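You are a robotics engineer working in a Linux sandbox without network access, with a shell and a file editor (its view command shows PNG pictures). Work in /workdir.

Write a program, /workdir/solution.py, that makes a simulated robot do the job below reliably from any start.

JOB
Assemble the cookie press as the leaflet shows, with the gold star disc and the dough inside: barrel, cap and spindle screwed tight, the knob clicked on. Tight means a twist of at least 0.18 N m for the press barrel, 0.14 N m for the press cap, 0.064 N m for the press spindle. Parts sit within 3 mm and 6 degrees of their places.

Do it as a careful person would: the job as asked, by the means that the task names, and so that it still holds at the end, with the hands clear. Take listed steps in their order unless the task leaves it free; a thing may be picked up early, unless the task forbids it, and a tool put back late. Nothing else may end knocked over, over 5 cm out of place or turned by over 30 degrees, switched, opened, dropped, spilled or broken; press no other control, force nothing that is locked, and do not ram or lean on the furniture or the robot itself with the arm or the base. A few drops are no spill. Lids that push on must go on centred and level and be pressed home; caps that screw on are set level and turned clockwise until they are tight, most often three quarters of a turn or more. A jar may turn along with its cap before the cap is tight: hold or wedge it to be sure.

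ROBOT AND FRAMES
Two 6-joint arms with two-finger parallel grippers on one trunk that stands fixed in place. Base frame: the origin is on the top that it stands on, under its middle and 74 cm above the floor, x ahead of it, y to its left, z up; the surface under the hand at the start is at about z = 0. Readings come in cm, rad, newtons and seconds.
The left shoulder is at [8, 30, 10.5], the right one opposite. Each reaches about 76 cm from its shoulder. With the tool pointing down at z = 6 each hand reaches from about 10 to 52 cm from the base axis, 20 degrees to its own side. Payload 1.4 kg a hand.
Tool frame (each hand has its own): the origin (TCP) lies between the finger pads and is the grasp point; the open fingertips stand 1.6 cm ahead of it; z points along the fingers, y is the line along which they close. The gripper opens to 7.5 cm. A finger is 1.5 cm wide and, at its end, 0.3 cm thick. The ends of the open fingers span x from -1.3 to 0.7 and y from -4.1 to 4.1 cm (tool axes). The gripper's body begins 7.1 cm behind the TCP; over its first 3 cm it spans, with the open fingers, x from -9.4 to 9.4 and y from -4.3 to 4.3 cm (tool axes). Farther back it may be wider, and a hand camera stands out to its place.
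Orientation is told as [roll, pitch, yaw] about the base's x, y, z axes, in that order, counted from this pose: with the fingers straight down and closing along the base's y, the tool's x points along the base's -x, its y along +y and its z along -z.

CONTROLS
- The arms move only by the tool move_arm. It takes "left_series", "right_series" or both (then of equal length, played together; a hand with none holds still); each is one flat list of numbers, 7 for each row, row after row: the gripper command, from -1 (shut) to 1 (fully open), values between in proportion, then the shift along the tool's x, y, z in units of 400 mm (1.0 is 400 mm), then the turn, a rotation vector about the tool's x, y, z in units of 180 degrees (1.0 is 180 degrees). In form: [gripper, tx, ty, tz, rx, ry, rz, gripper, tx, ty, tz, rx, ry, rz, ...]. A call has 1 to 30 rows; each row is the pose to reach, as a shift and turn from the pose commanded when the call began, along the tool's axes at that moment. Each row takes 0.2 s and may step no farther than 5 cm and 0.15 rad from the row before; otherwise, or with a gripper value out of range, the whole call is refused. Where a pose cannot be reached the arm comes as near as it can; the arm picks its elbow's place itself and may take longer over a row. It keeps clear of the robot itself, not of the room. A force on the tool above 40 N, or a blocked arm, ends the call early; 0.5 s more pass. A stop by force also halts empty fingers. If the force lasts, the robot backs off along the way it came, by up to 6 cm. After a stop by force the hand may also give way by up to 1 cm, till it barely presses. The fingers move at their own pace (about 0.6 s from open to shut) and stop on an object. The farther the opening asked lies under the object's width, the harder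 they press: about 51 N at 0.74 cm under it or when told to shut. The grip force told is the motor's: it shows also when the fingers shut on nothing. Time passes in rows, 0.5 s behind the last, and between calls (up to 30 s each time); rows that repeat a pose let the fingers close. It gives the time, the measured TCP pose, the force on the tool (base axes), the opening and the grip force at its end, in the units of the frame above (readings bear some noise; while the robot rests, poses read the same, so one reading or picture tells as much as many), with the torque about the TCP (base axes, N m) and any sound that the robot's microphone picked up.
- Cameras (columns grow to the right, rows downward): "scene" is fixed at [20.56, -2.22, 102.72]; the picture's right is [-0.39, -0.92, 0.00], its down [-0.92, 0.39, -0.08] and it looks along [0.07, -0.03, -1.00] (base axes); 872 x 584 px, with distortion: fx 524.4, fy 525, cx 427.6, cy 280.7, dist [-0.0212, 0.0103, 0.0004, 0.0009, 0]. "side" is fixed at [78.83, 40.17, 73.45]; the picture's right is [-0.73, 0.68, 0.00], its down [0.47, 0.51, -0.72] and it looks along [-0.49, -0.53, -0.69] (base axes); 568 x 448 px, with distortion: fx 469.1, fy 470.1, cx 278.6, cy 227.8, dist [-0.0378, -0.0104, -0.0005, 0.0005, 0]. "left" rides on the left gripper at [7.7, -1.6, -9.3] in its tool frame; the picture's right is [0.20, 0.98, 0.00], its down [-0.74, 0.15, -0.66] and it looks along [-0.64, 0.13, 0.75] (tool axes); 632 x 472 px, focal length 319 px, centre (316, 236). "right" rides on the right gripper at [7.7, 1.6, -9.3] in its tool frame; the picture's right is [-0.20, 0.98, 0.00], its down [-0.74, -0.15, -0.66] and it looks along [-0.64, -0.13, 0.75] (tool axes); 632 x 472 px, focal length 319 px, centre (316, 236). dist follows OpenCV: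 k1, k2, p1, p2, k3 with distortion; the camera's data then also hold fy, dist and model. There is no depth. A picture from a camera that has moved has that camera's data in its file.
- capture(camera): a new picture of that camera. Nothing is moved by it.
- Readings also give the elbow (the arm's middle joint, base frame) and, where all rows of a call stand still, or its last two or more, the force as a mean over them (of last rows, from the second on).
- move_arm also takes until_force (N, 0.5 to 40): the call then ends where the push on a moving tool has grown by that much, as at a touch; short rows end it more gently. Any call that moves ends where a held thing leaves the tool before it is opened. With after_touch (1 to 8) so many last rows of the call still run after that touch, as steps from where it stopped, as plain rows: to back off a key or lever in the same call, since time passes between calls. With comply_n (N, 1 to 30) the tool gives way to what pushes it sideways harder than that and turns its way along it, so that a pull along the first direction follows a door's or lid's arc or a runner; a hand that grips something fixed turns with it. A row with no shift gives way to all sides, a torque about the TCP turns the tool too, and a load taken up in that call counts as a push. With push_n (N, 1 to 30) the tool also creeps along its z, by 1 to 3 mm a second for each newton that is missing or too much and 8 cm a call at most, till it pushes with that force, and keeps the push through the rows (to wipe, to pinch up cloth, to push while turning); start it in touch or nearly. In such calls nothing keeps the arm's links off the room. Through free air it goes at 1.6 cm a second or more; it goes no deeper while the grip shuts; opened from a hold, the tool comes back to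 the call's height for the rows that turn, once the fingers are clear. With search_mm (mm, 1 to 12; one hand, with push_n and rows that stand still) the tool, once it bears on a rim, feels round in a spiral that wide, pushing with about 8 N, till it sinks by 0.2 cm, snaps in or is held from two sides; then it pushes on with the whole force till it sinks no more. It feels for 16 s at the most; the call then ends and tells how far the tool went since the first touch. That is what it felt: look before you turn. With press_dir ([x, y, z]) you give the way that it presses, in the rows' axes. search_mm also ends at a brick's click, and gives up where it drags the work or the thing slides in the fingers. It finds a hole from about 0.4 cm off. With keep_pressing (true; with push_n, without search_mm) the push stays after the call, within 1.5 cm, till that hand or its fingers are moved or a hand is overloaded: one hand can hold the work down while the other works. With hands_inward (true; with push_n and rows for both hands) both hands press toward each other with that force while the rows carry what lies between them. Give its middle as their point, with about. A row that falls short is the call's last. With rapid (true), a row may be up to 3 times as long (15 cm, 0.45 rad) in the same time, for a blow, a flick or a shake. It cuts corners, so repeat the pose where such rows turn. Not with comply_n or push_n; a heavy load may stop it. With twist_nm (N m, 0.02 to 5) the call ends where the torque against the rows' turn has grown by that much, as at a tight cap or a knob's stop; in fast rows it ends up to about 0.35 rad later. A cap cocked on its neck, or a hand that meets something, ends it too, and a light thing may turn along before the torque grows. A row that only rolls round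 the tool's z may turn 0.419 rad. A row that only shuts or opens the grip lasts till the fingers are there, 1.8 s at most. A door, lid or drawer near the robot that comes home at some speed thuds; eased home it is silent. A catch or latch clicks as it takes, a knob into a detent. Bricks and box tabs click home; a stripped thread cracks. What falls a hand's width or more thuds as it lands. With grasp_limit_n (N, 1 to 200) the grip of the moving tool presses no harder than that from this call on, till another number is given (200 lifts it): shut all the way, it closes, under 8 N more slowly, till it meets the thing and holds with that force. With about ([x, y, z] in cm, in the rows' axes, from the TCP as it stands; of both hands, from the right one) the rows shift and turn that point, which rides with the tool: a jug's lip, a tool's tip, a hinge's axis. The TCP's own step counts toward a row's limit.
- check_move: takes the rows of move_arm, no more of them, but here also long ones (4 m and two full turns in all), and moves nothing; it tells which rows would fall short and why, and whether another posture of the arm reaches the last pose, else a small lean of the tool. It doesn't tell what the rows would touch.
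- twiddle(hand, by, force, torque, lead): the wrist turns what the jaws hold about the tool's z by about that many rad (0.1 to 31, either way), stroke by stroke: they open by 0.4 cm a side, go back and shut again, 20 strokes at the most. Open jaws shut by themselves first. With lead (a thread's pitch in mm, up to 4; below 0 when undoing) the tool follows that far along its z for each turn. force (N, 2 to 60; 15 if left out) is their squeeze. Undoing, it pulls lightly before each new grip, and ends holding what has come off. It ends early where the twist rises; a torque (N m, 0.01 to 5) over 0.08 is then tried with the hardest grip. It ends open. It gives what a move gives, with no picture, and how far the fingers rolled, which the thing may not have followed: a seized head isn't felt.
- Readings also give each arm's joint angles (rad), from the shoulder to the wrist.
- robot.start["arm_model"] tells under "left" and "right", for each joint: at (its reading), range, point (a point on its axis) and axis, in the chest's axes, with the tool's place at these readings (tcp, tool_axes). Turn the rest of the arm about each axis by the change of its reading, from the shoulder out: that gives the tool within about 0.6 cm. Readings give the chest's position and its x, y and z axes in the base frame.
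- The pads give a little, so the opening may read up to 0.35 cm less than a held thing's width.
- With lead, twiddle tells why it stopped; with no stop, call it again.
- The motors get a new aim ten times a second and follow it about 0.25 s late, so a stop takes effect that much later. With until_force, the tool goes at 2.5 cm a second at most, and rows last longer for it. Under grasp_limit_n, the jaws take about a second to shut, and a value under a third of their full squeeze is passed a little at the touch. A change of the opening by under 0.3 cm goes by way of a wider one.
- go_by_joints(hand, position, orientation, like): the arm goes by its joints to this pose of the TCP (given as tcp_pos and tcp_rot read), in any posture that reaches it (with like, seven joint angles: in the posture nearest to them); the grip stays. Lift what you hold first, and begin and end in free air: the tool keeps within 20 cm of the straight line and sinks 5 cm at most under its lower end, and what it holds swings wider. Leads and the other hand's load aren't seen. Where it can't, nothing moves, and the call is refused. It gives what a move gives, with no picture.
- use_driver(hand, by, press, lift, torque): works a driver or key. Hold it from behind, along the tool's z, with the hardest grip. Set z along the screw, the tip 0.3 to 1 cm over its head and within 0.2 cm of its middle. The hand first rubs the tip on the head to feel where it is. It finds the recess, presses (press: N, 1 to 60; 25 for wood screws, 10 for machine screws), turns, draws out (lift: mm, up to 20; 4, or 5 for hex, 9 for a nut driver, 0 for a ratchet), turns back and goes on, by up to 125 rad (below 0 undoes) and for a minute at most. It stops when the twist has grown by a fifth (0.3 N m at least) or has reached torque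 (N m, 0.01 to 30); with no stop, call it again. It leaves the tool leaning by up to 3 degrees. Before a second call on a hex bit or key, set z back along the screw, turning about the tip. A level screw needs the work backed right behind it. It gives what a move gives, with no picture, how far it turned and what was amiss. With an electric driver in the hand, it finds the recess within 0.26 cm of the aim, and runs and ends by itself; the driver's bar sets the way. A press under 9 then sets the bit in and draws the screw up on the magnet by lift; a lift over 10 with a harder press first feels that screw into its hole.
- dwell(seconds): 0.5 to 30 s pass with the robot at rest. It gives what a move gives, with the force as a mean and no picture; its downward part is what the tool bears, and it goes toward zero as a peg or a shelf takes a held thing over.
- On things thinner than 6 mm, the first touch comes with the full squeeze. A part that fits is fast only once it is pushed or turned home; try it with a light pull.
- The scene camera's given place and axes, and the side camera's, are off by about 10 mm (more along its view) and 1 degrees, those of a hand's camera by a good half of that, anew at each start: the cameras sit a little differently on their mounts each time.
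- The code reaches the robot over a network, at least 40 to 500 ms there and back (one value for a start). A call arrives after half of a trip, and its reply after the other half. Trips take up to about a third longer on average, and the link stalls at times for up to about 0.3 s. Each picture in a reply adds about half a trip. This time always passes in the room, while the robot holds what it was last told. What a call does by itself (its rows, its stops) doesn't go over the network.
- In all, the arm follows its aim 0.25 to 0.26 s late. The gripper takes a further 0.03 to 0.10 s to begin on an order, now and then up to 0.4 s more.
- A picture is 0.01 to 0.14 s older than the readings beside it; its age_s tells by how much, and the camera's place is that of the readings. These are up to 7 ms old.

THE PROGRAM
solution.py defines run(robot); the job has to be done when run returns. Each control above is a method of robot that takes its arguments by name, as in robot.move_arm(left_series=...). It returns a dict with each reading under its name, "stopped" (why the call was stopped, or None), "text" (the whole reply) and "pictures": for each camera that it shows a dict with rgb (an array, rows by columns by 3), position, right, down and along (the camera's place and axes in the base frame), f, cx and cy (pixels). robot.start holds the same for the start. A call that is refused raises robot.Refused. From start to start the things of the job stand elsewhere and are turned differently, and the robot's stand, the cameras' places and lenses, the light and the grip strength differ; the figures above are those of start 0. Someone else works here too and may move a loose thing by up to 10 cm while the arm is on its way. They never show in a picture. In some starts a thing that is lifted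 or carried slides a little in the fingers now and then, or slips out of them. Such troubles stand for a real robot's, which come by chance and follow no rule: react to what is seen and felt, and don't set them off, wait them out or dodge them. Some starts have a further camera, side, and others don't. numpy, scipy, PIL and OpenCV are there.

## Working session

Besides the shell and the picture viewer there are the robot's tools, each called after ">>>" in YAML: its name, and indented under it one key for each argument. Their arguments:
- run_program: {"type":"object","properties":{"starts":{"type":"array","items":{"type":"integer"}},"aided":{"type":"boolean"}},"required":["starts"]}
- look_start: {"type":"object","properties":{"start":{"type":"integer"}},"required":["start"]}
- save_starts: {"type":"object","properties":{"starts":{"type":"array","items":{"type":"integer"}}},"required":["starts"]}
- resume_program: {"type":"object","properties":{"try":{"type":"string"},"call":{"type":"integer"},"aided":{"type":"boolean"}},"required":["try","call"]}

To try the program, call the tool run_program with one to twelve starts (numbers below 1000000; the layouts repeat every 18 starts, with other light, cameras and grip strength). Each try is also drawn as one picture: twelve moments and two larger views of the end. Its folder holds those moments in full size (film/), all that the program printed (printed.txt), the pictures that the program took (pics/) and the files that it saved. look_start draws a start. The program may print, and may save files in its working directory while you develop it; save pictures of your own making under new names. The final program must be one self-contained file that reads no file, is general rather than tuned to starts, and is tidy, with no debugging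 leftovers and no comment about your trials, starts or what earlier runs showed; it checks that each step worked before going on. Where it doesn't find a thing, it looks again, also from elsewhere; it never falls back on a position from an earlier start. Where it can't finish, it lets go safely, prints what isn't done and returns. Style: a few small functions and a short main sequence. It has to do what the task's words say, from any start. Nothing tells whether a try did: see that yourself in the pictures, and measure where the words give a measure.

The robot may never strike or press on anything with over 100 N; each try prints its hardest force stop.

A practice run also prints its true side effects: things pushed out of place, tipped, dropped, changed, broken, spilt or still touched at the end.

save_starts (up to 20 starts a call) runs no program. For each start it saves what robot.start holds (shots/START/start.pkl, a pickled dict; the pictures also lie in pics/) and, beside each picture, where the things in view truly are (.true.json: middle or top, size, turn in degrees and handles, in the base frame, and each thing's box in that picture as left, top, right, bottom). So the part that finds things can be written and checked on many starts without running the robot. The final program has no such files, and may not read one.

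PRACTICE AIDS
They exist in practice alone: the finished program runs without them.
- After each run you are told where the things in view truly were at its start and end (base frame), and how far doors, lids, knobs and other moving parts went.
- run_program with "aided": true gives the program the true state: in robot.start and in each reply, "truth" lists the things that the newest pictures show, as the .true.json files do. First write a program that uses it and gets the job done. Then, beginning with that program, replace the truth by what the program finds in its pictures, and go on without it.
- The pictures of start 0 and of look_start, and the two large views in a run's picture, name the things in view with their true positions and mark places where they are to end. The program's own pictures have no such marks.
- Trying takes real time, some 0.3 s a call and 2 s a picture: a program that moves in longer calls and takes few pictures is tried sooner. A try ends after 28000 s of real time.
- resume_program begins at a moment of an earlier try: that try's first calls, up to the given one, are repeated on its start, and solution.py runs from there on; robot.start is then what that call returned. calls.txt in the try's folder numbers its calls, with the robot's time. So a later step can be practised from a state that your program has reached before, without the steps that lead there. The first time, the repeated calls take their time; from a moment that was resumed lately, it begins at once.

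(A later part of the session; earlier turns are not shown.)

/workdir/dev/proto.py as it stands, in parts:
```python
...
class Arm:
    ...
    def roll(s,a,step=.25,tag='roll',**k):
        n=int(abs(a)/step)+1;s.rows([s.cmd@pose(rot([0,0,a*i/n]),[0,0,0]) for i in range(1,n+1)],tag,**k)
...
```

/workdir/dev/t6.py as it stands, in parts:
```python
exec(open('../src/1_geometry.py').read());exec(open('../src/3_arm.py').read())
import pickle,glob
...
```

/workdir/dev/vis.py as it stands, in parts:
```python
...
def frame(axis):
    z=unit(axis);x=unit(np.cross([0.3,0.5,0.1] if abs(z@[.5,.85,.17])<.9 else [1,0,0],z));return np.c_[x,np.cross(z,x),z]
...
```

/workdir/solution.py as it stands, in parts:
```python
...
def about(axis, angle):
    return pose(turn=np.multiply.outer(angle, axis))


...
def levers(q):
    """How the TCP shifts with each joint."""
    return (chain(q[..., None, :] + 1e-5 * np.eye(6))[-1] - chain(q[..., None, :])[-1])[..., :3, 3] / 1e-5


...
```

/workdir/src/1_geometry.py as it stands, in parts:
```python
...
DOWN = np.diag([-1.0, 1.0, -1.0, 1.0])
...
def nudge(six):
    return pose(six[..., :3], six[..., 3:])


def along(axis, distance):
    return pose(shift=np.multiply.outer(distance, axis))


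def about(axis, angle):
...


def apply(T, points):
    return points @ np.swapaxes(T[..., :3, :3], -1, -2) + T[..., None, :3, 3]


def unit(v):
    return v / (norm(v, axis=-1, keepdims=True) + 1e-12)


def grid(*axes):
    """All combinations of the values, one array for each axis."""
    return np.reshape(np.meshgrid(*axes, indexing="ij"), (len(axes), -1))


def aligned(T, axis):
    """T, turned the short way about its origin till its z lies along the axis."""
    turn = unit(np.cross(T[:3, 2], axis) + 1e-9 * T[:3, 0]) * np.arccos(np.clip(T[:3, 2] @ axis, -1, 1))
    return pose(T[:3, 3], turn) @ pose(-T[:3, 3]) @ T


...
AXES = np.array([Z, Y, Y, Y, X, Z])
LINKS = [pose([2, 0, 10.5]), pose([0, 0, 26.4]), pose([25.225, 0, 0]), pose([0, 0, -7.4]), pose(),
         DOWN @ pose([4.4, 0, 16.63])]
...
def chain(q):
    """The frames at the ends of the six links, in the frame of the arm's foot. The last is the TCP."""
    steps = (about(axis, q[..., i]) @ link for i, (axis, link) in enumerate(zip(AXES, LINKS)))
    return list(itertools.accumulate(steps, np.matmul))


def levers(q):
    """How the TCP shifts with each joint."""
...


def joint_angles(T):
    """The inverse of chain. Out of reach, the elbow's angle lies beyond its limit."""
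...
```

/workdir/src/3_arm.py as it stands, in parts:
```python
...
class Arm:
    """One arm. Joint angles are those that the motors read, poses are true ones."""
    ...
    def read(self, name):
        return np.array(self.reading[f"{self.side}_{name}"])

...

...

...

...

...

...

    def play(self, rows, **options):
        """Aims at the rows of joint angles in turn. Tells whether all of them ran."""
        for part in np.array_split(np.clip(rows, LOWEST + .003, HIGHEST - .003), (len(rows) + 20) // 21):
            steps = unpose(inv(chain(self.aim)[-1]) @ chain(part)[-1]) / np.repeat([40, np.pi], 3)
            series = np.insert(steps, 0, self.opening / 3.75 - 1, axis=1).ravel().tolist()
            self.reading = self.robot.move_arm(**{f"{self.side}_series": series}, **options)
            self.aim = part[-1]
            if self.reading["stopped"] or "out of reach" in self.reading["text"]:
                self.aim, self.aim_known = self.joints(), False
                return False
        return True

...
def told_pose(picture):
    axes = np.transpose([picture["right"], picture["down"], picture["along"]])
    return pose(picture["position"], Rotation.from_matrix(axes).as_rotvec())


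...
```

```bash
cd /workdir/src && cat > 2_shapes.py <<'EOF'


def block(first, last, counts):
    """Points of a tapering block between two rectangles, each given as z, x from, x to, y from, y to."""
    s, u, v = grid(*(np.linspace(0, 1, n) for n in counts))
    z, x0, x1, y0, y1 = np.outer(first, 1 - s) + np.outer(last, s)
    return np.c_[x0 + u * (x1 - x0), y0 + v * (y1 - y0), z]


def hull(opening, mirror):
    """The arm's convex pieces as (link, points in its frame). The first two are the camera and its stalk."""
    finger = [block((1.6, -.5, .7, 0, .3), (-1.2, -3.6, .7, 0, 1), (6, 5, 2)),
              block((-1.2, -3.6, .7, 0, 1), (-6.3, -9.8, .8, 0, 2.75), (5, 7, 2))]
    return [(5, block((-9.3, 7, 8.6, .6, 2.6), (-11.2, 7, 10.3, .4, 2.9), (3, 3, 3)) * [1, mirror, 1]),
            (5, block((-11.2, -2, 10.3, 0, 2.9), (-13.2, -2, 9.5, 0, 2.9), (2, 8, 2)) * [1, mirror, 1]),
            *[(5, (piece + opening / 2 * Y) * [1, side, 1]) for piece in finger for side in (1, -1)],
            (5, block((-6.6, -9.6, .8, -opening / 2 - 2.7, opening / 2 + 2.7), (-10, -9.4, .8, -4.4, 4.4), (2, 7, 7))),
            (5, block((-10, -7.6, -1.2, -3.2, 3.2), (-20, -7.6, -1.2, -3.2, 3.2), (5, 3, 3))),
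            (3, block((-3.3, -3.3, 8.5, -3.3, 3.3), (10.5, -3.3, 6, -3.5, 3.5), (5, 4, 3))),
            (2, block((-3, -27, 0, -3.5, 3.5), (8.5, -27, -20, -3.5, 3.5), (3, 8, 2))),
            (1, block((3, -3, 3, -4.3, 4.3), (-26, -3, 3, -4.3, 4.3), (8, 2, 2)))]


# ---------------------------------------------------------------- the things

RED, GOLD, BLUE, WHITE, YELLOW, BLACK, STEEL, WOOD = range(8)
# Half cross-sections of the round things: corners (radius, height), and the colour where it changes.
PROFILES = {
    "foot": [(1.88, 0, RED), (3.7, 0), (3.7, .15), (3, 1.25), (3, 3.4), (2.65, 3.4), (2.52, 3.28), (2.52, 1.2),
             (1.88, 1.2)],
    "disc": [(0, 0, GOLD), (2.43, 0), (2.43, .35), (0, .35)],
    "seal": [(1.92, 0, BLUE), (2.44, 0), (2.44, .43), (1.92, .43)],
    "barrel": [(2.18, 0, STEEL), (2.47, 0), (2.47, 7.87, RED), (2.47, 8.85, STEEL), (2.47, 11), (2.18, 11)],
    "dough": [(0, 0, YELLOW), (1.62, 0), (1.85, .23), (1.85, 7.77), (1.62, 8), (0, 8)],
    "piston": [(0, 0, WHITE), (2.1, 0), (2.1, 1.2), (.79, 1.2), (.79, 3.1), (0, 3.1)],
    "cap": [(2.55, 0, RED), (2.95, 0), (2.95, 1.8), (1.2, 1.8, STEEL), (1.2, 3), (.6, 3), (.52, 1.4, RED),
            (2.55, 1.4)],
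    "spindle": [(0, 0, STEEL), (.5, 0), (.5, 5.6), (1.15, 5.6), (1.15, 7.4), (.38, 7.4), (.38, 8.5), (0, 8.5)],
    "knob": [(.45, 0, BLACK), (1.2, 0), (1.2, .6), (1.88, 1.3), (1.88, 2), (1.3, 2.6), (0, 2.8), (0, 1.2), (.45, 1.2)],
    "slit disc": [(0, 0, WHITE), (2.43, 0), (2.43, .35), (0, .35)],
    "socket": [(.6, 0, WOOD), (1.5, 0), (1.5, 3), (.6, 3)],
}
BOARD = np.array([16, 36, 1.2])  # half depth, half width, thickness
FINGER = np.array([(-3.68, .11, -2.09), (-1.41, -.02, .47), (-.4, -.02, 1.59), (.58, -.02, 1.59), (.68, .22, 1.6),
                   (.7, .7, -1.14), (.71, 2.21, -4.78)]) + 3.75 * Y  # outline of an open finger
# How far a thing may be from where it is thought to be: shift and turn.
FIXED = np.full(6, 1e-5)
RESTING = np.array([1, 1, .03, .004, .004, .3])
LOOSE = np.array([1, 1, .7, .3, .3, .3])


def dotted(corners, spacing):
    """Points along a line through the corners, and its direction at each."""
    dots = [(a + s * (b - a), unit(b - a)) for a, b in zip(corners, corners[1:])
            for s in np.linspace(0, 1, 2 * int(norm(b - a) / spacing) + 3)[1::2]]
    return np.swapaxes(dots, 0, 1)


class Thing:
    """Something whose pose is measured, in the base frame or in the tool frame of its carrier."""

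    def __init__(self, place, doubt, carrier=None):
        self.middle = np.zeros(3)
        self.put(place, doubt, carrier)

    def put(self, place, doubt, carrier=None):
        self.place, self.doubt, self.carrier, self.error = place, doubt, carrier, np.zeros(6)

    def pose(self):
        pivot = pose() if self.carrier else pose(apply(self.place, self.middle)[0])
        return pivot @ nudge(self.error) @ inv(pivot) @ self.place


class Fingers(Thing):
    def looks(self, eye):
        edge = dotted(FINGER, .3)
        points, tangents = np.concatenate([edge, edge * [1, -1, 1]], 1)
        inside = 0.8 * points + 0.2 * FINGER.mean(0) * np.where(points * Y < 0, -1, 1)
        return points, tangents, inside, np.full(len(inside), BLACK)


class Board(Thing):
    def looks(self, eye):
        corners = BOARD * [(1, 1, 1), (1, -1, 1), (-1, -1, 1), (-1, 1, 1), (1, 1, 1)]
        sides = [dotted(np.array([a, b]) * [1, 1, (eye - a)[:2] @ (a + b)[:2] < 0], 1)
                 for a, b in zip(corners, corners[1:])]
        face = grid(np.linspace(-.95, .95, 8), np.linspace(-.97, .97, 16), [1]).T * BOARD
        return *np.concatenate(sides, 1), face, np.full(len(face), WOOD)

    def beyond(self, points):
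        """How far the points lie outside the board's rim, seen from above."""
        return (abs(apply(inv(self.pose()), points)) - BOARD)[..., :2].max(-1)


class Part(Thing):
    """A round thing, or several of them on one axis."""

    def __init__(self, name, place=pose(), doubt=LOOSE):
        super().__init__(place, doubt)
        self.name, self.faces = name, np.zeros((0, 8))
        self.add(name, 0)

    def add(self, name, level):
        """Each face holds its first corner, its own run, the run of the face before, and both their colours."""
        corners = np.array([c[:2] for c in PROFILES[name]]) + [0, level]
        colours = [c[2] for c in itertools.accumulate(PROFILES[name], lambda a, b: (*b, a[2]))]
        runs = np.roll(corners, -1, 0) - corners
        self.faces = np.r_[self.faces, np.c_[corners, runs, np.roll(runs, 1, 0), colours, np.roll(colours, 1)]]
        self.radius, self.height = self.faces[:, :2].max(0)
        self.middle, self.size = self.height / 2 * Z, np.hypot(self.radius, self.height / 2)

    def hit(self, eye, rays):
        """How far each ray from the eye gets before it meets the part, and at which face."""
        r, z, dr, dz = self.faces.T[:4]
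        t0, t1 = (z - eye[2]) / rays[:, 2:], dz / rays[:, 2:]
        flat = rays[:, :1] + 1j * rays[:, 1:2]
        start, run = complex(*eye[:2]) + t0 * flat, t1 * flat
        a, b = abs(run) ** 2 - dr ** 2 + 1e-12, (start * run.conj()).real - r * dr
        root = b ** 2 - a * (abs(start) ** 2 - r ** 2)
        s = (np.multiply.outer([1, -1], abs(root) ** .5) - b) / a
        reach = np.where((root > 0) & (s >= 0) & (s <= 1) & (t0 + s * t1 > 0), t0 + s * t1, np.inf).min(0)
        return reach.min(1), reach.argmin(1)

    def looks(self, eye):
        """What shows from the eye: points on edges, their directions, points on faces, their colours."""
        away, bearing = np.hypot(*eye[:2]) + 1e-9, np.arctan2(eye[1], eye[0])
        edges = []
        for r, z, dr, dz, last_dr, last_dz, colour, last_colour in self.faces:
            angles = np.linspace(0, 2 * np.pi, int(21 * r), endpoint=False)
            facing = np.outer([dz, last_dz], away * np.cos(angles) - r) - np.c_[[dr, last_dr]] * (eye[2] - z)
            crease = colour != last_colour or abs(np.angle(complex(dr, dz) / complex(last_dr, last_dz))) > .9
            edges += [(r, z, a, 0, 0, 1) for a in angles[crease | (facing.prod(0) < 0)]]
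            if dz and r + dr + r and abs(limb := (r + dr * (eye[2] - z) / dz) / away) < 1:
                edges += [(r + s * dr, z + s * dz, side * np.arccos(limb), dr, dz, 0) for side in (1, -1)
                          for s in np.linspace(0, 1, 2 * int(abs(dz) / .3) + 3)[1::2]]
        r, z, angle, dr, dz, round_ = np.array(edges).T[..., None]
        outward = np.cos(angle + bearing) * X + np.sin(angle + bearing) * Y
        points, tangents = r * outward + z * Z, unit(dr * outward + dz * Z + round_ * np.cross(Z, outward))
        shown = self.hit(eye, unit(points - eye))[0] > norm(points - eye, axis=1) - .12
        across = np.arange(-self.size, self.size, .37)
        rays = unit(apply(aligned(pose(self.middle), unit(eye - self.middle)), grid(across, across, [0]).T) - eye)
        reach, face = self.hit(eye, rays)
        met = reach < np.inf
        return points[shown], tangents[shown], eye + rays[met] * reach[met, None], self.faces[face[met], 6].astype(int)
EOF
cat > 4_vision.py <<'EOF'


# ---------------------------------------------------------------- seeing

RNG = np.random.default_rng(0)


class View:
    """A picture, with how the arms stood when it was taken. Pixels are complex numbers."""

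    def __init__(self, picture, camera, arms):
        self.lens, self.camera = picture, camera
        self.stance = {arm: (arm.joints(), arm.read("width")) for arm in arms}
        self.error, self.doubt = np.zeros(6), np.repeat([.03, .0015], 3) if camera in arms else FIXED
        self.rgb = cv2.GaussianBlur(picture["rgb"].astype("f4"), (0, 0), .7)
        slope = ((cv2.Sobel(self.rgb, -1, 1, 0) + 1j * cv2.Sobel(self.rgb, -1, 0, 1)) ** 2).sum(2)
        self.edges = slope / (abs(slope) + 50 ** 2)
        self.colours = colour_match(self.rgb)
        self.cover()

    def sees(self, carrier):
        """From the tool frame of a carrier, or from the base frame, to the camera's frame."""
        T = carrier.tcp(self.stance[carrier][0]) if carrier else pose()
        if self.camera not in self.stance:
            return inv(self.camera.pose()) @ T
        if carrier is self.camera:
            return inv(carrier.eye())
        return inv(self.camera.tcp(self.stance[self.camera][0]) @ nudge(self.error) @ self.camera.eye()) @ T

    def pixels(self, points):
        k1, k2, p1, p2, k3 = self.lens.get("dist", np.zeros(5))
        u = (points[..., 0] + 1j * points[..., 1]) / np.maximum(points[..., 2], 1e-3)
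        r = np.minimum(abs(u) ** 2, 2)
        u = u * (1 + r * (k1 + r * (k2 + r * k3)) + 2 * (r < 2) * (p2 * u.real + p1 * u.imag)) + r * complex(p2, p1)
        return (u.real * self.lens["f"] + self.lens["cx"] - .5
                + 1j * (u.imag * self.lens.get("fy", self.lens["f"]) + self.lens["cy"] - .5))

    def index(self, pixels):
        rows, columns = self.free.shape
        return np.clip(pixels.imag + .5, 0, rows - 1).astype(int), np.clip(pixels.real + .5, 0, columns - 1).astype(int)

    def cover(self):
        """Marks what the arms and the picture's border leave free."""
        self.free = np.pad(np.ones(np.subtract(self.edges.shape, 6), "u1"), 3)
        for arm, (q, opening) in self.stance.items():
            for piece in arm.pieces(q, opening)[slice(2, 7) if arm is self.camera else slice(None)]:
                points = apply(self.sees(arm) @ inv(arm.tcp(q)), piece)
                if len(u := self.pixels(points[points[:, 2] > 2])):
                    cv2.fillConvexPoly(self.free, cv2.convexHull(np.c_[u.real, u.imag].astype("i4")), 0)
        self.free = cv2.erode(self.free, np.ones((5, 5)))

    def outline(self, T, points, tangents):
        """Pixels and normals of edge points."""
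        u = self.pixels(apply(T, points))
        run = self.pixels(apply(T, points + .01 * tangents)) - u
        return u, 1j * run / (abs(run) + 1e-12)

    def looks(self, thing, others=()):
        """The thing's looks from here, without what other things hide."""
        T = self.sees(thing.carrier) @ thing.pose()
        points, tangents, face, colours = thing.looks(inv(T)[:3, 3])
        spots = apply(T, np.r_[points, face])
        shown = spots[:, 2] > 2
        for other in others:
            if isinstance(other, Part) and other is not thing:
                S = inv(self.sees(other.carrier) @ other.pose())
                rays = unit(spots) @ S[:3, :3].T
                near = norm(np.cross(rays, other.middle - S[:3, 3]), axis=1) < other.size
                shown[near] &= other.hit(S[:3, 3], rays[near])[0] > norm(spots[near], axis=1)
        edge, flat = np.split(shown, [len(points)])
        return points[edge], tangents[edge], face[flat], colours[flat]

    def offsets(self, u, normals, width):
        """How far along each normal the likeliest edge lies, and how clear it is."""
        s = np.arange(-int(2.5 * width + 2), int(2.5 * width + 2) + .1, .5)
        probe = (u[:, None] + s * normals[:, None]).astype("c8")
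        line = cv2.remap(self.rgb, probe.real, probe.imag, cv2.INTER_LINEAR, borderMode=cv2.BORDER_REPLICATE)
        slope = cv2.blur(norm(line[:, 2:] - line[:, :-2], axis=2), (3, 1))
        a, b, c, s = slope[:, :-2], slope[:, 1:-1], slope[:, 2:], s[2:-2]
        merit = (b >= a) * (b > c) * b / (b + 10) * np.exp(-s ** 2 / 2 / width ** 2)
        best = np.arange(len(u)), merit.argmax(1)
        offset = s[best[1]] + np.clip((a - c) / (a - 2 * b + c - 1e-6), -1, 1)[best] / 4
        return offset, (merit[best] > 0) * b[best] ** 2 / (b[best] ** 2 + 7 ** 2) / (1 + (offset / (.6 * width)) ** 2)


def colour_match(rgb):
    return None


def varied(owner, changes, measure):
    """What measure() gives for each of these changes to the owner's error."""
    error = owner.error
    owner.error = error + changes
    result = np.broadcast_to(measure(), (len(changes), 4, 4))
    owner.error = error
    return result


def adjust(views, things, cameras=(), others=(), widths=(4, 3, 2, 1.5, 1, 1)):
    """Least squares: moves the things and cameras till the things' edges lie on those in the pictures."""
    owners = [*views, *things, *cameras]
    doubt = np.concatenate([owner.doubt for owner in owners])
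    slots = dict(zip(owners, np.split(np.arange(len(doubt)), np.cumsum([len(owner.doubt) for owner in owners]))))
    looks = {}
    for step, width in enumerate(widths):
        H, g = np.eye(len(doubt)), -np.concatenate([owner.error for owner in owners]) / doubt
        places = {t: (t.pose(), varied(t, 1e-3 * np.diag(t.doubt), t.pose)) for t in things}
        for view, carrier in itertools.product(views, {thing.carrier for thing in things}):
            movers = [view] + [view.camera] * (view.camera in cameras)
            C = view.sees(carrier)
            moved = np.concatenate([varied(m, 1e-3 * np.diag(m.doubt), lambda: view.sees(carrier)) for m in movers])
            for thing in things:
                fingers = isinstance(thing, Fingers)
                if thing.carrier is not carrier or fingers and carrier is not view.camera:
                    continue
                if step % 3 == 0:
                    looks[view, thing] = view.looks(thing, [*things, *others])[:2]
                place, shifted = places[thing]
                u, normals = view.outline(C @ place, *looks[view, thing])
                shown = (view.free[view.index(u)] > 0) | fingers
                if shown.any():
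                    points, u, normals = looks[view, thing][0][shown], u[shown], normals[shown]
                    offset, weight = view.offsets(u, normals, width)
                    J = ((view.pixels(apply(np.r_[moved @ place, C @ shifted], points)) - u) / normals).real / 1e-3
                    k = np.concatenate([slots[owner] for owner in (*movers, thing)])
                    H[np.ix_(k, k)] += J * weight @ J.T / width ** 2
                    g[k] += J * weight @ offset / width ** 2
        change = np.linalg.solve(H, g) * doubt
        for owner in owners:
            owner.error = owner.error + change[slots[owner]]
    for owner in (*things, *cameras):
        owner.spread = np.linalg.cholesky(inv(H)[np.ix_(slots[owner], slots[owner])]).T * owner.doubt
EOF
python3 - <<'EOF'
s=open('3_arm.py').read()
s=s.replace('''    def play(self''','''    def bent(self, q):
        """The true joint angles at these readings."""
        return q + self.error[..., 6:12] + self.error[..., 12:18] * levers(q)[..., 2]

    def tcp(self, q=None):
        return self.foot @ nudge(self.error[..., :6]) @ chain(self.bent(self.joints() if q is None else q))[-1]

    def solve(self, T):
        """The readings at which the TCP is at T."""
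        q = joint_angles(inv(self.foot @ nudge(self.error[:6])) @ T)
        return q - self.error[6:12] - self.error[12:18] * levers(q - self.error[6:12])[..., 2]

    def eye(self):
        """The camera's pose in the tool frame."""
        return self.mount @ nudge(self.error[..., 18:])

    def pieces(self, q, opening):
        frames = self.foot @ nudge(self.error[:6]) @ np.array(chain(self.bent(q)))
        return [apply(frames[link], points) for link, points in hull(opening, self.mirror[0])]

    def play(self''')
open('3_arm.py','w').write(s)
s=open('1_geometry.py').read()
s=s.replace('''    return pose(turn=np.multiply.outer(angle, axis))
''','''    cross = np.zeros((4, 4))
    cross[[2, 0, 1], [1, 2, 0]] = axis
    cross = cross - cross.T
    return np.eye(4) + np.multiply.outer(np.sin(angle), cross) + np.multiply.outer(1 - np.cos(angle), cross @ cross)
''').replace('''    return (chain(q[..., None, :] + 1e-5 * np.eye(6))[-1] - chain(q[..., None, :])[-1])[..., :3, 3] / 1e-5
''','''    frames = np.stack(chain(q), -3)
    joints = frames @ inv(LINKS)
    return np.cross((joints[..., :3, :3] @ AXES[..., None])[..., 0], frames[..., 5:, :3, 3] - joints[..., :3, 3])
''')
open('1_geometry.py','w').write(s)
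EOF
cd ../dev && cat > base.py <<'EOF'
import pickle,glob,time,sys
for _f in sorted(glob.glob('/workdir/src/[0-9]*.py')):exec(compile(open(_f).read(),_f,'exec'))
np.set_printoptions(precision=2,suppress=True,linewidth=220);cv2.setNumThreads(1)
MO={'left':pose([7.75,-1.6,-9.31],[-.5995,-.488,1.3025]),'right':pose([7.75,1.6,-9.31],[-.515,-.633,1.690])}
NAMES={'press foot ring':'foot','star disc':'disc','sealing ring':'seal','dough roll':'dough','press piston':'piston','press barrel':'barrel','press cap':'cap','press spindle':'spindle','press knob':'knob','slit disc':'slit disc'}
def truth_poses(tr):
    o={}
    for t in tr:
        if t['name'] in NAMES:
            a,y=np.radians([t['tilt'],t['yaw']-90]);n=NAMES[t['name']]
            o[n]=pose(t['centre'])@about(Z,y)@about(Y,a)@along(Z,-Part(n).height/2)
        elif 'board' in t['name']:o['board']=pose([*t['centre'][:2],0])@about(Z,np.radians(t['yaw']+90))
    return o
class FakeRobot:
    def __init__(s,start):s.start=start
def load(n):
    st,L=pickle.load(open(f'/workdir/runs/020_start{n}/log.pkl','rb'));r=FakeRobot(st);arms={s:Arm(r,s) for s in('right','left')};views=[];tr=[];cams=dict(arms)
    for c,reading,cap in L:
        p=cap['pictures'][c];tr+=cap['truth'];reading=dict(reading)
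        if c in arms:
            arms[c].mount=MO[c];T=told_pose(p)@inv(MO[c])@DOWN;reading[c+'_tcp_pos']=T[:3,3];reading[c+'_tcp_rot']=Rotation.from_matrix(T[:3,:3]).as_euler('xyz')
        else:cams[c]=Thing(told_pose(p),np.array([1,1,1.5,.017,.017,.017]))
        for a in arms.values():a.reading=reading
        views.append(View(p,cams[c],list(arms.values())))
    return cams,views,truth_poses(tr)
def overlay(view,things,k=1):
    im=cv2.resize(view.lens['rgb'][...,::-1]*(.6+.4*view.free[...,None]),None,fx=k,fy=k,interpolation=cv2.INTER_CUBIC).clip(0,255).astype('u1')
    for t in things:
        if isinstance(t,Fingers) and t.carrier is not view.camera:continue
        for u in view.pixels(apply(view.sees(t.carrier)@t.pose(),view.looks(t,things)[0])):
            if abs(u)<3000:cv2.circle(im,(int((u.real+.5)*k),int((u.imag+.5)*k)),int(k>1.5),(0,255,0),-1)
    return im
def sheet(ims,cols,scale=1,f='/workdir/v/m.png'):
    h=max(i.shape[0] for i in ims);w=max(i.shape[1] for i in ims);ims=[np.pad(i,((0,h-i.shape[0]),(0,w-i.shape[1]),(0,0))) for i in ims];ims+=[0*ims[0]]*(-len(ims)%cols)
    cv2.imwrite(f,cv2.resize(np.vstack([np.hstack(ims[i:i+cols]) for i in range(0,len(ims),cols)]),None,fx=scale,fy=scale,interpolation=cv2.INTER_AREA))
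STARTS=[18,19,21,23,24,25,26,28,29,30,31,34]
EOF
cat > t7.py <<'EOF'
from base import *
# colour statistics: scene views, parts placed by truth then fitted
S={}
for n in STARTS:
    cams,views,tp=load(n);v=views[0]
    things=[Board(T,RESTING*.1) if k=='board' else Part(k,T,RESTING*.1) for k,T in tp.items()]
    Ls=[(t.pose(),v.looks(t,things)) for t in things];P=np.vstack([apply(T,l[0]) for T,l in Ls]);Tn=np.vstack([l[1]@T[:3,:3].T for T,l in Ls])
    u,nr=v.outline(v.sees(None),P,Tn);g=grid(np.arange(-30,31,2),np.arange(-30,31,2));d=g[0]+1j*g[1]
    b=d[(v.edges[v.index(u+d[:,None])]/nr**2).real.sum(1).argmax()];cams['scene'].error=np.array([0,0,0,b.imag,-b.real,0])/v.lens['f']
    t0=time.time();adjust([v],things,[cams['scene']],widths=(4,4,3,3,2,2,1,1));print(n,b,cams['scene'].error*[1,1,1,57,57,57],time.time()-t0)
    for t in things:
        _,_,F,c=v.looks(t,things);rgb=v.rgb[v.index(v.pixels(apply(v.sees(None)@t.pose(),F)))]
        for k in set(c):S.setdefault((getattr(t,'name','board'),k),[]).append(np.median(rgb[c==k],0))
for k,x in S.items():print(k,' '.join('%d,%d,%d'%tuple(a) for a in x))
EOF
python3 t7.py
```

```text
18 (-8+10j) [-1.19  1.05  0.68  0.67  0.17 -0.38] 0.14643526077270508
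19 (-18+6j) [-0.96  0.15  0.29  0.47  0.63 -0.41] 0.1569356918334961
21 (-4+0j) [ 0.46 -1.24  2.39  0.92  0.39 -1.3 ] 0.1669001579284668
23 (-8-10j) [ 1.36 -0.32  1.12 -0.3   1.68  0.14] 0.15783953666687012
24 (-4-6j) [-0.36  1.49 -0.92 -1.11  0.12 -0.05] 0.1556079387664795
25 (-2+4j) [-3.07  0.29 -1.42 -0.11 -1.84 -0.4 ] 0.15399932861328125
26 (-16+6j) [ 1.18 -0.83  0.11  0.78  1.79  0.59] 0.14713406562805176
28 (4-14j) [ 0.95 -0.49 -0.42 -1.07  0.19  0.17] 0.1492455005645752
29 -4j [-0.12 -0.89 -1.74  0.35 -0.09  0.5 ] 0.14911937713623047
30 (-6+4j) [ 0.79  0.13  0.16  0.24  0.86 -0.35] 0.2079782485961914
31 -10j [ 0.93 -1.78  0.13  0.39  0.68  0.46] 0.1598517894744873
34 (2+6j) [-0.01 -0.15  0.05  0.6  -0.52 -0.44] 0.16271090507507324
('foot', np.int64(0)) 144,105,71 103,74,60 131,49,45 104,42,38 101,53,55 107,53,49 146,96,94 130,100,81 108,45,44 138,63,51 120,67,58 82,22,13
('disc', np.int64(1)) 145,101,67 114,85,64 254,254,208 244,219,108 220,215,199 242,238,166 168,129,92 133,107,87 212,163,73 206,171,83 129,102,82 151,104,31
('seal', np.int64(2)) 133,91,61 123,94,74 91,115,152 87,82,73 100,94,81 79,81,66 174,133,96 155,120,92 74,88,109 141,103,72 132,102,81 59,74,88
('dough', np.int64(4)) 133,93,59 112,82,58 188,145,85 177,140,87 144,107,56 166,124,72 183,166,119 133,101,71 168,123,68 172,124,77 155,140,119 130,91,43
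('piston', np.int64(3)) 142,98,63 114,85,57 201,191,190 120,105,91 155,147,138 176,157,146 166,142,128 125,92,64 168,154,146 175,127,88 138,108,79 134,122,105
('barrel', np.int64(0)) 131,89,58 102,69,47 174,72,68 151,115,106 106,77,53 108,53,28 136,100,69 141,106,79 102,42,22 133,91,61 110,80,53 94,42,23
('barrel', np.int64(6)) 149,103,67 107,80,59 180,164,157 155,138,118 96,70,44 97,65,43 150,113,80 158,128,119 110,72,44 128,82,58 114,84,63 101,69,41
('cap', np.int64(0)) 140,93,59 120,105,98 134,45,37 115,48,41 103,30,19 124,49,42 178,161,144 124,88,64 127,44,38 158,94,67 135,114,111 105,33,22
('cap', np.int64(6)) 142,99,63 116,85,79 128,94,75 114,43,38 86,33,20 126,50,45 155,135,117 104,71,54 122,99,87 160,86,61 126,48,45 102,74,53
('spindle', np.int64(6)) 147,103,63 125,114,100 149,129,116 88,68,45 105,85,69 122,92,64 156,116,73 168,160,154 201,197,202 146,129,112 122,92,66 124,110,97
('knob', np.int64(5)) 144,100,64 113,84,62 62,54,53 68,65,64 45,40,37 60,50,44 157,118,78 143,108,78 48,41,34 158,141,129 89,72,53 45,38,31
('slit disc', np.int64(3)) 137,95,64 113,89,75 254,254,254 243,252,254 220,221,221 245,243,236 163,126,93 155,123,97 189,170,165 235,230,227 149,122,107 146,126,100
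('board', np.int64(7)) 153,108,68 128,94,67 161,120,88 139,101,65 132,100,71 143,102,70 185,146,99 150,117,86 141,99,66 165,114,76 143,107,77 124,87,54
```

```bash
cd /workdir && ls . src dev runs | head -150
```

```text
.:
dev
pics
runs
shots
solution.py
src
start0
v

dev:
a1.py
a10.py
a2.py
a3.py
a4.py
a4b.py
a5.py
a6.py
a7.py
a8.py
a9.py
base.py
cal.py
camfit.py
e1.py
e10.py
e11.py
e12.py
e2.py
e3.py
e4.py
e5.py
e6.py
e7.py
e8.py
e9.py
kin.py
mont.py
proto.py
proto2.py
t1.py
t2.py
t3.py
t4.py
t5.py
t6.py
t7.py
vis.py

runs:
002_start0
003_start12
003_start14
003_start17
004_start14
005_start14
006_start14
007_start14
008_start14
009_start14
010_start17
011_start17
012_start17
013_start17
014_start12
015_start17
016_start17
017_start17
018_start12
018_start32
018_start53
019_start32
019_start53
020_start18
020_start19
020_start21
020_start23
020_start24
020_start25
020_start26
020_start28
020_start29
020_start30
020_start31
020_start34

src:
1_geometry.py
2_shapes.py
3_arm.py
4_vision.py
```

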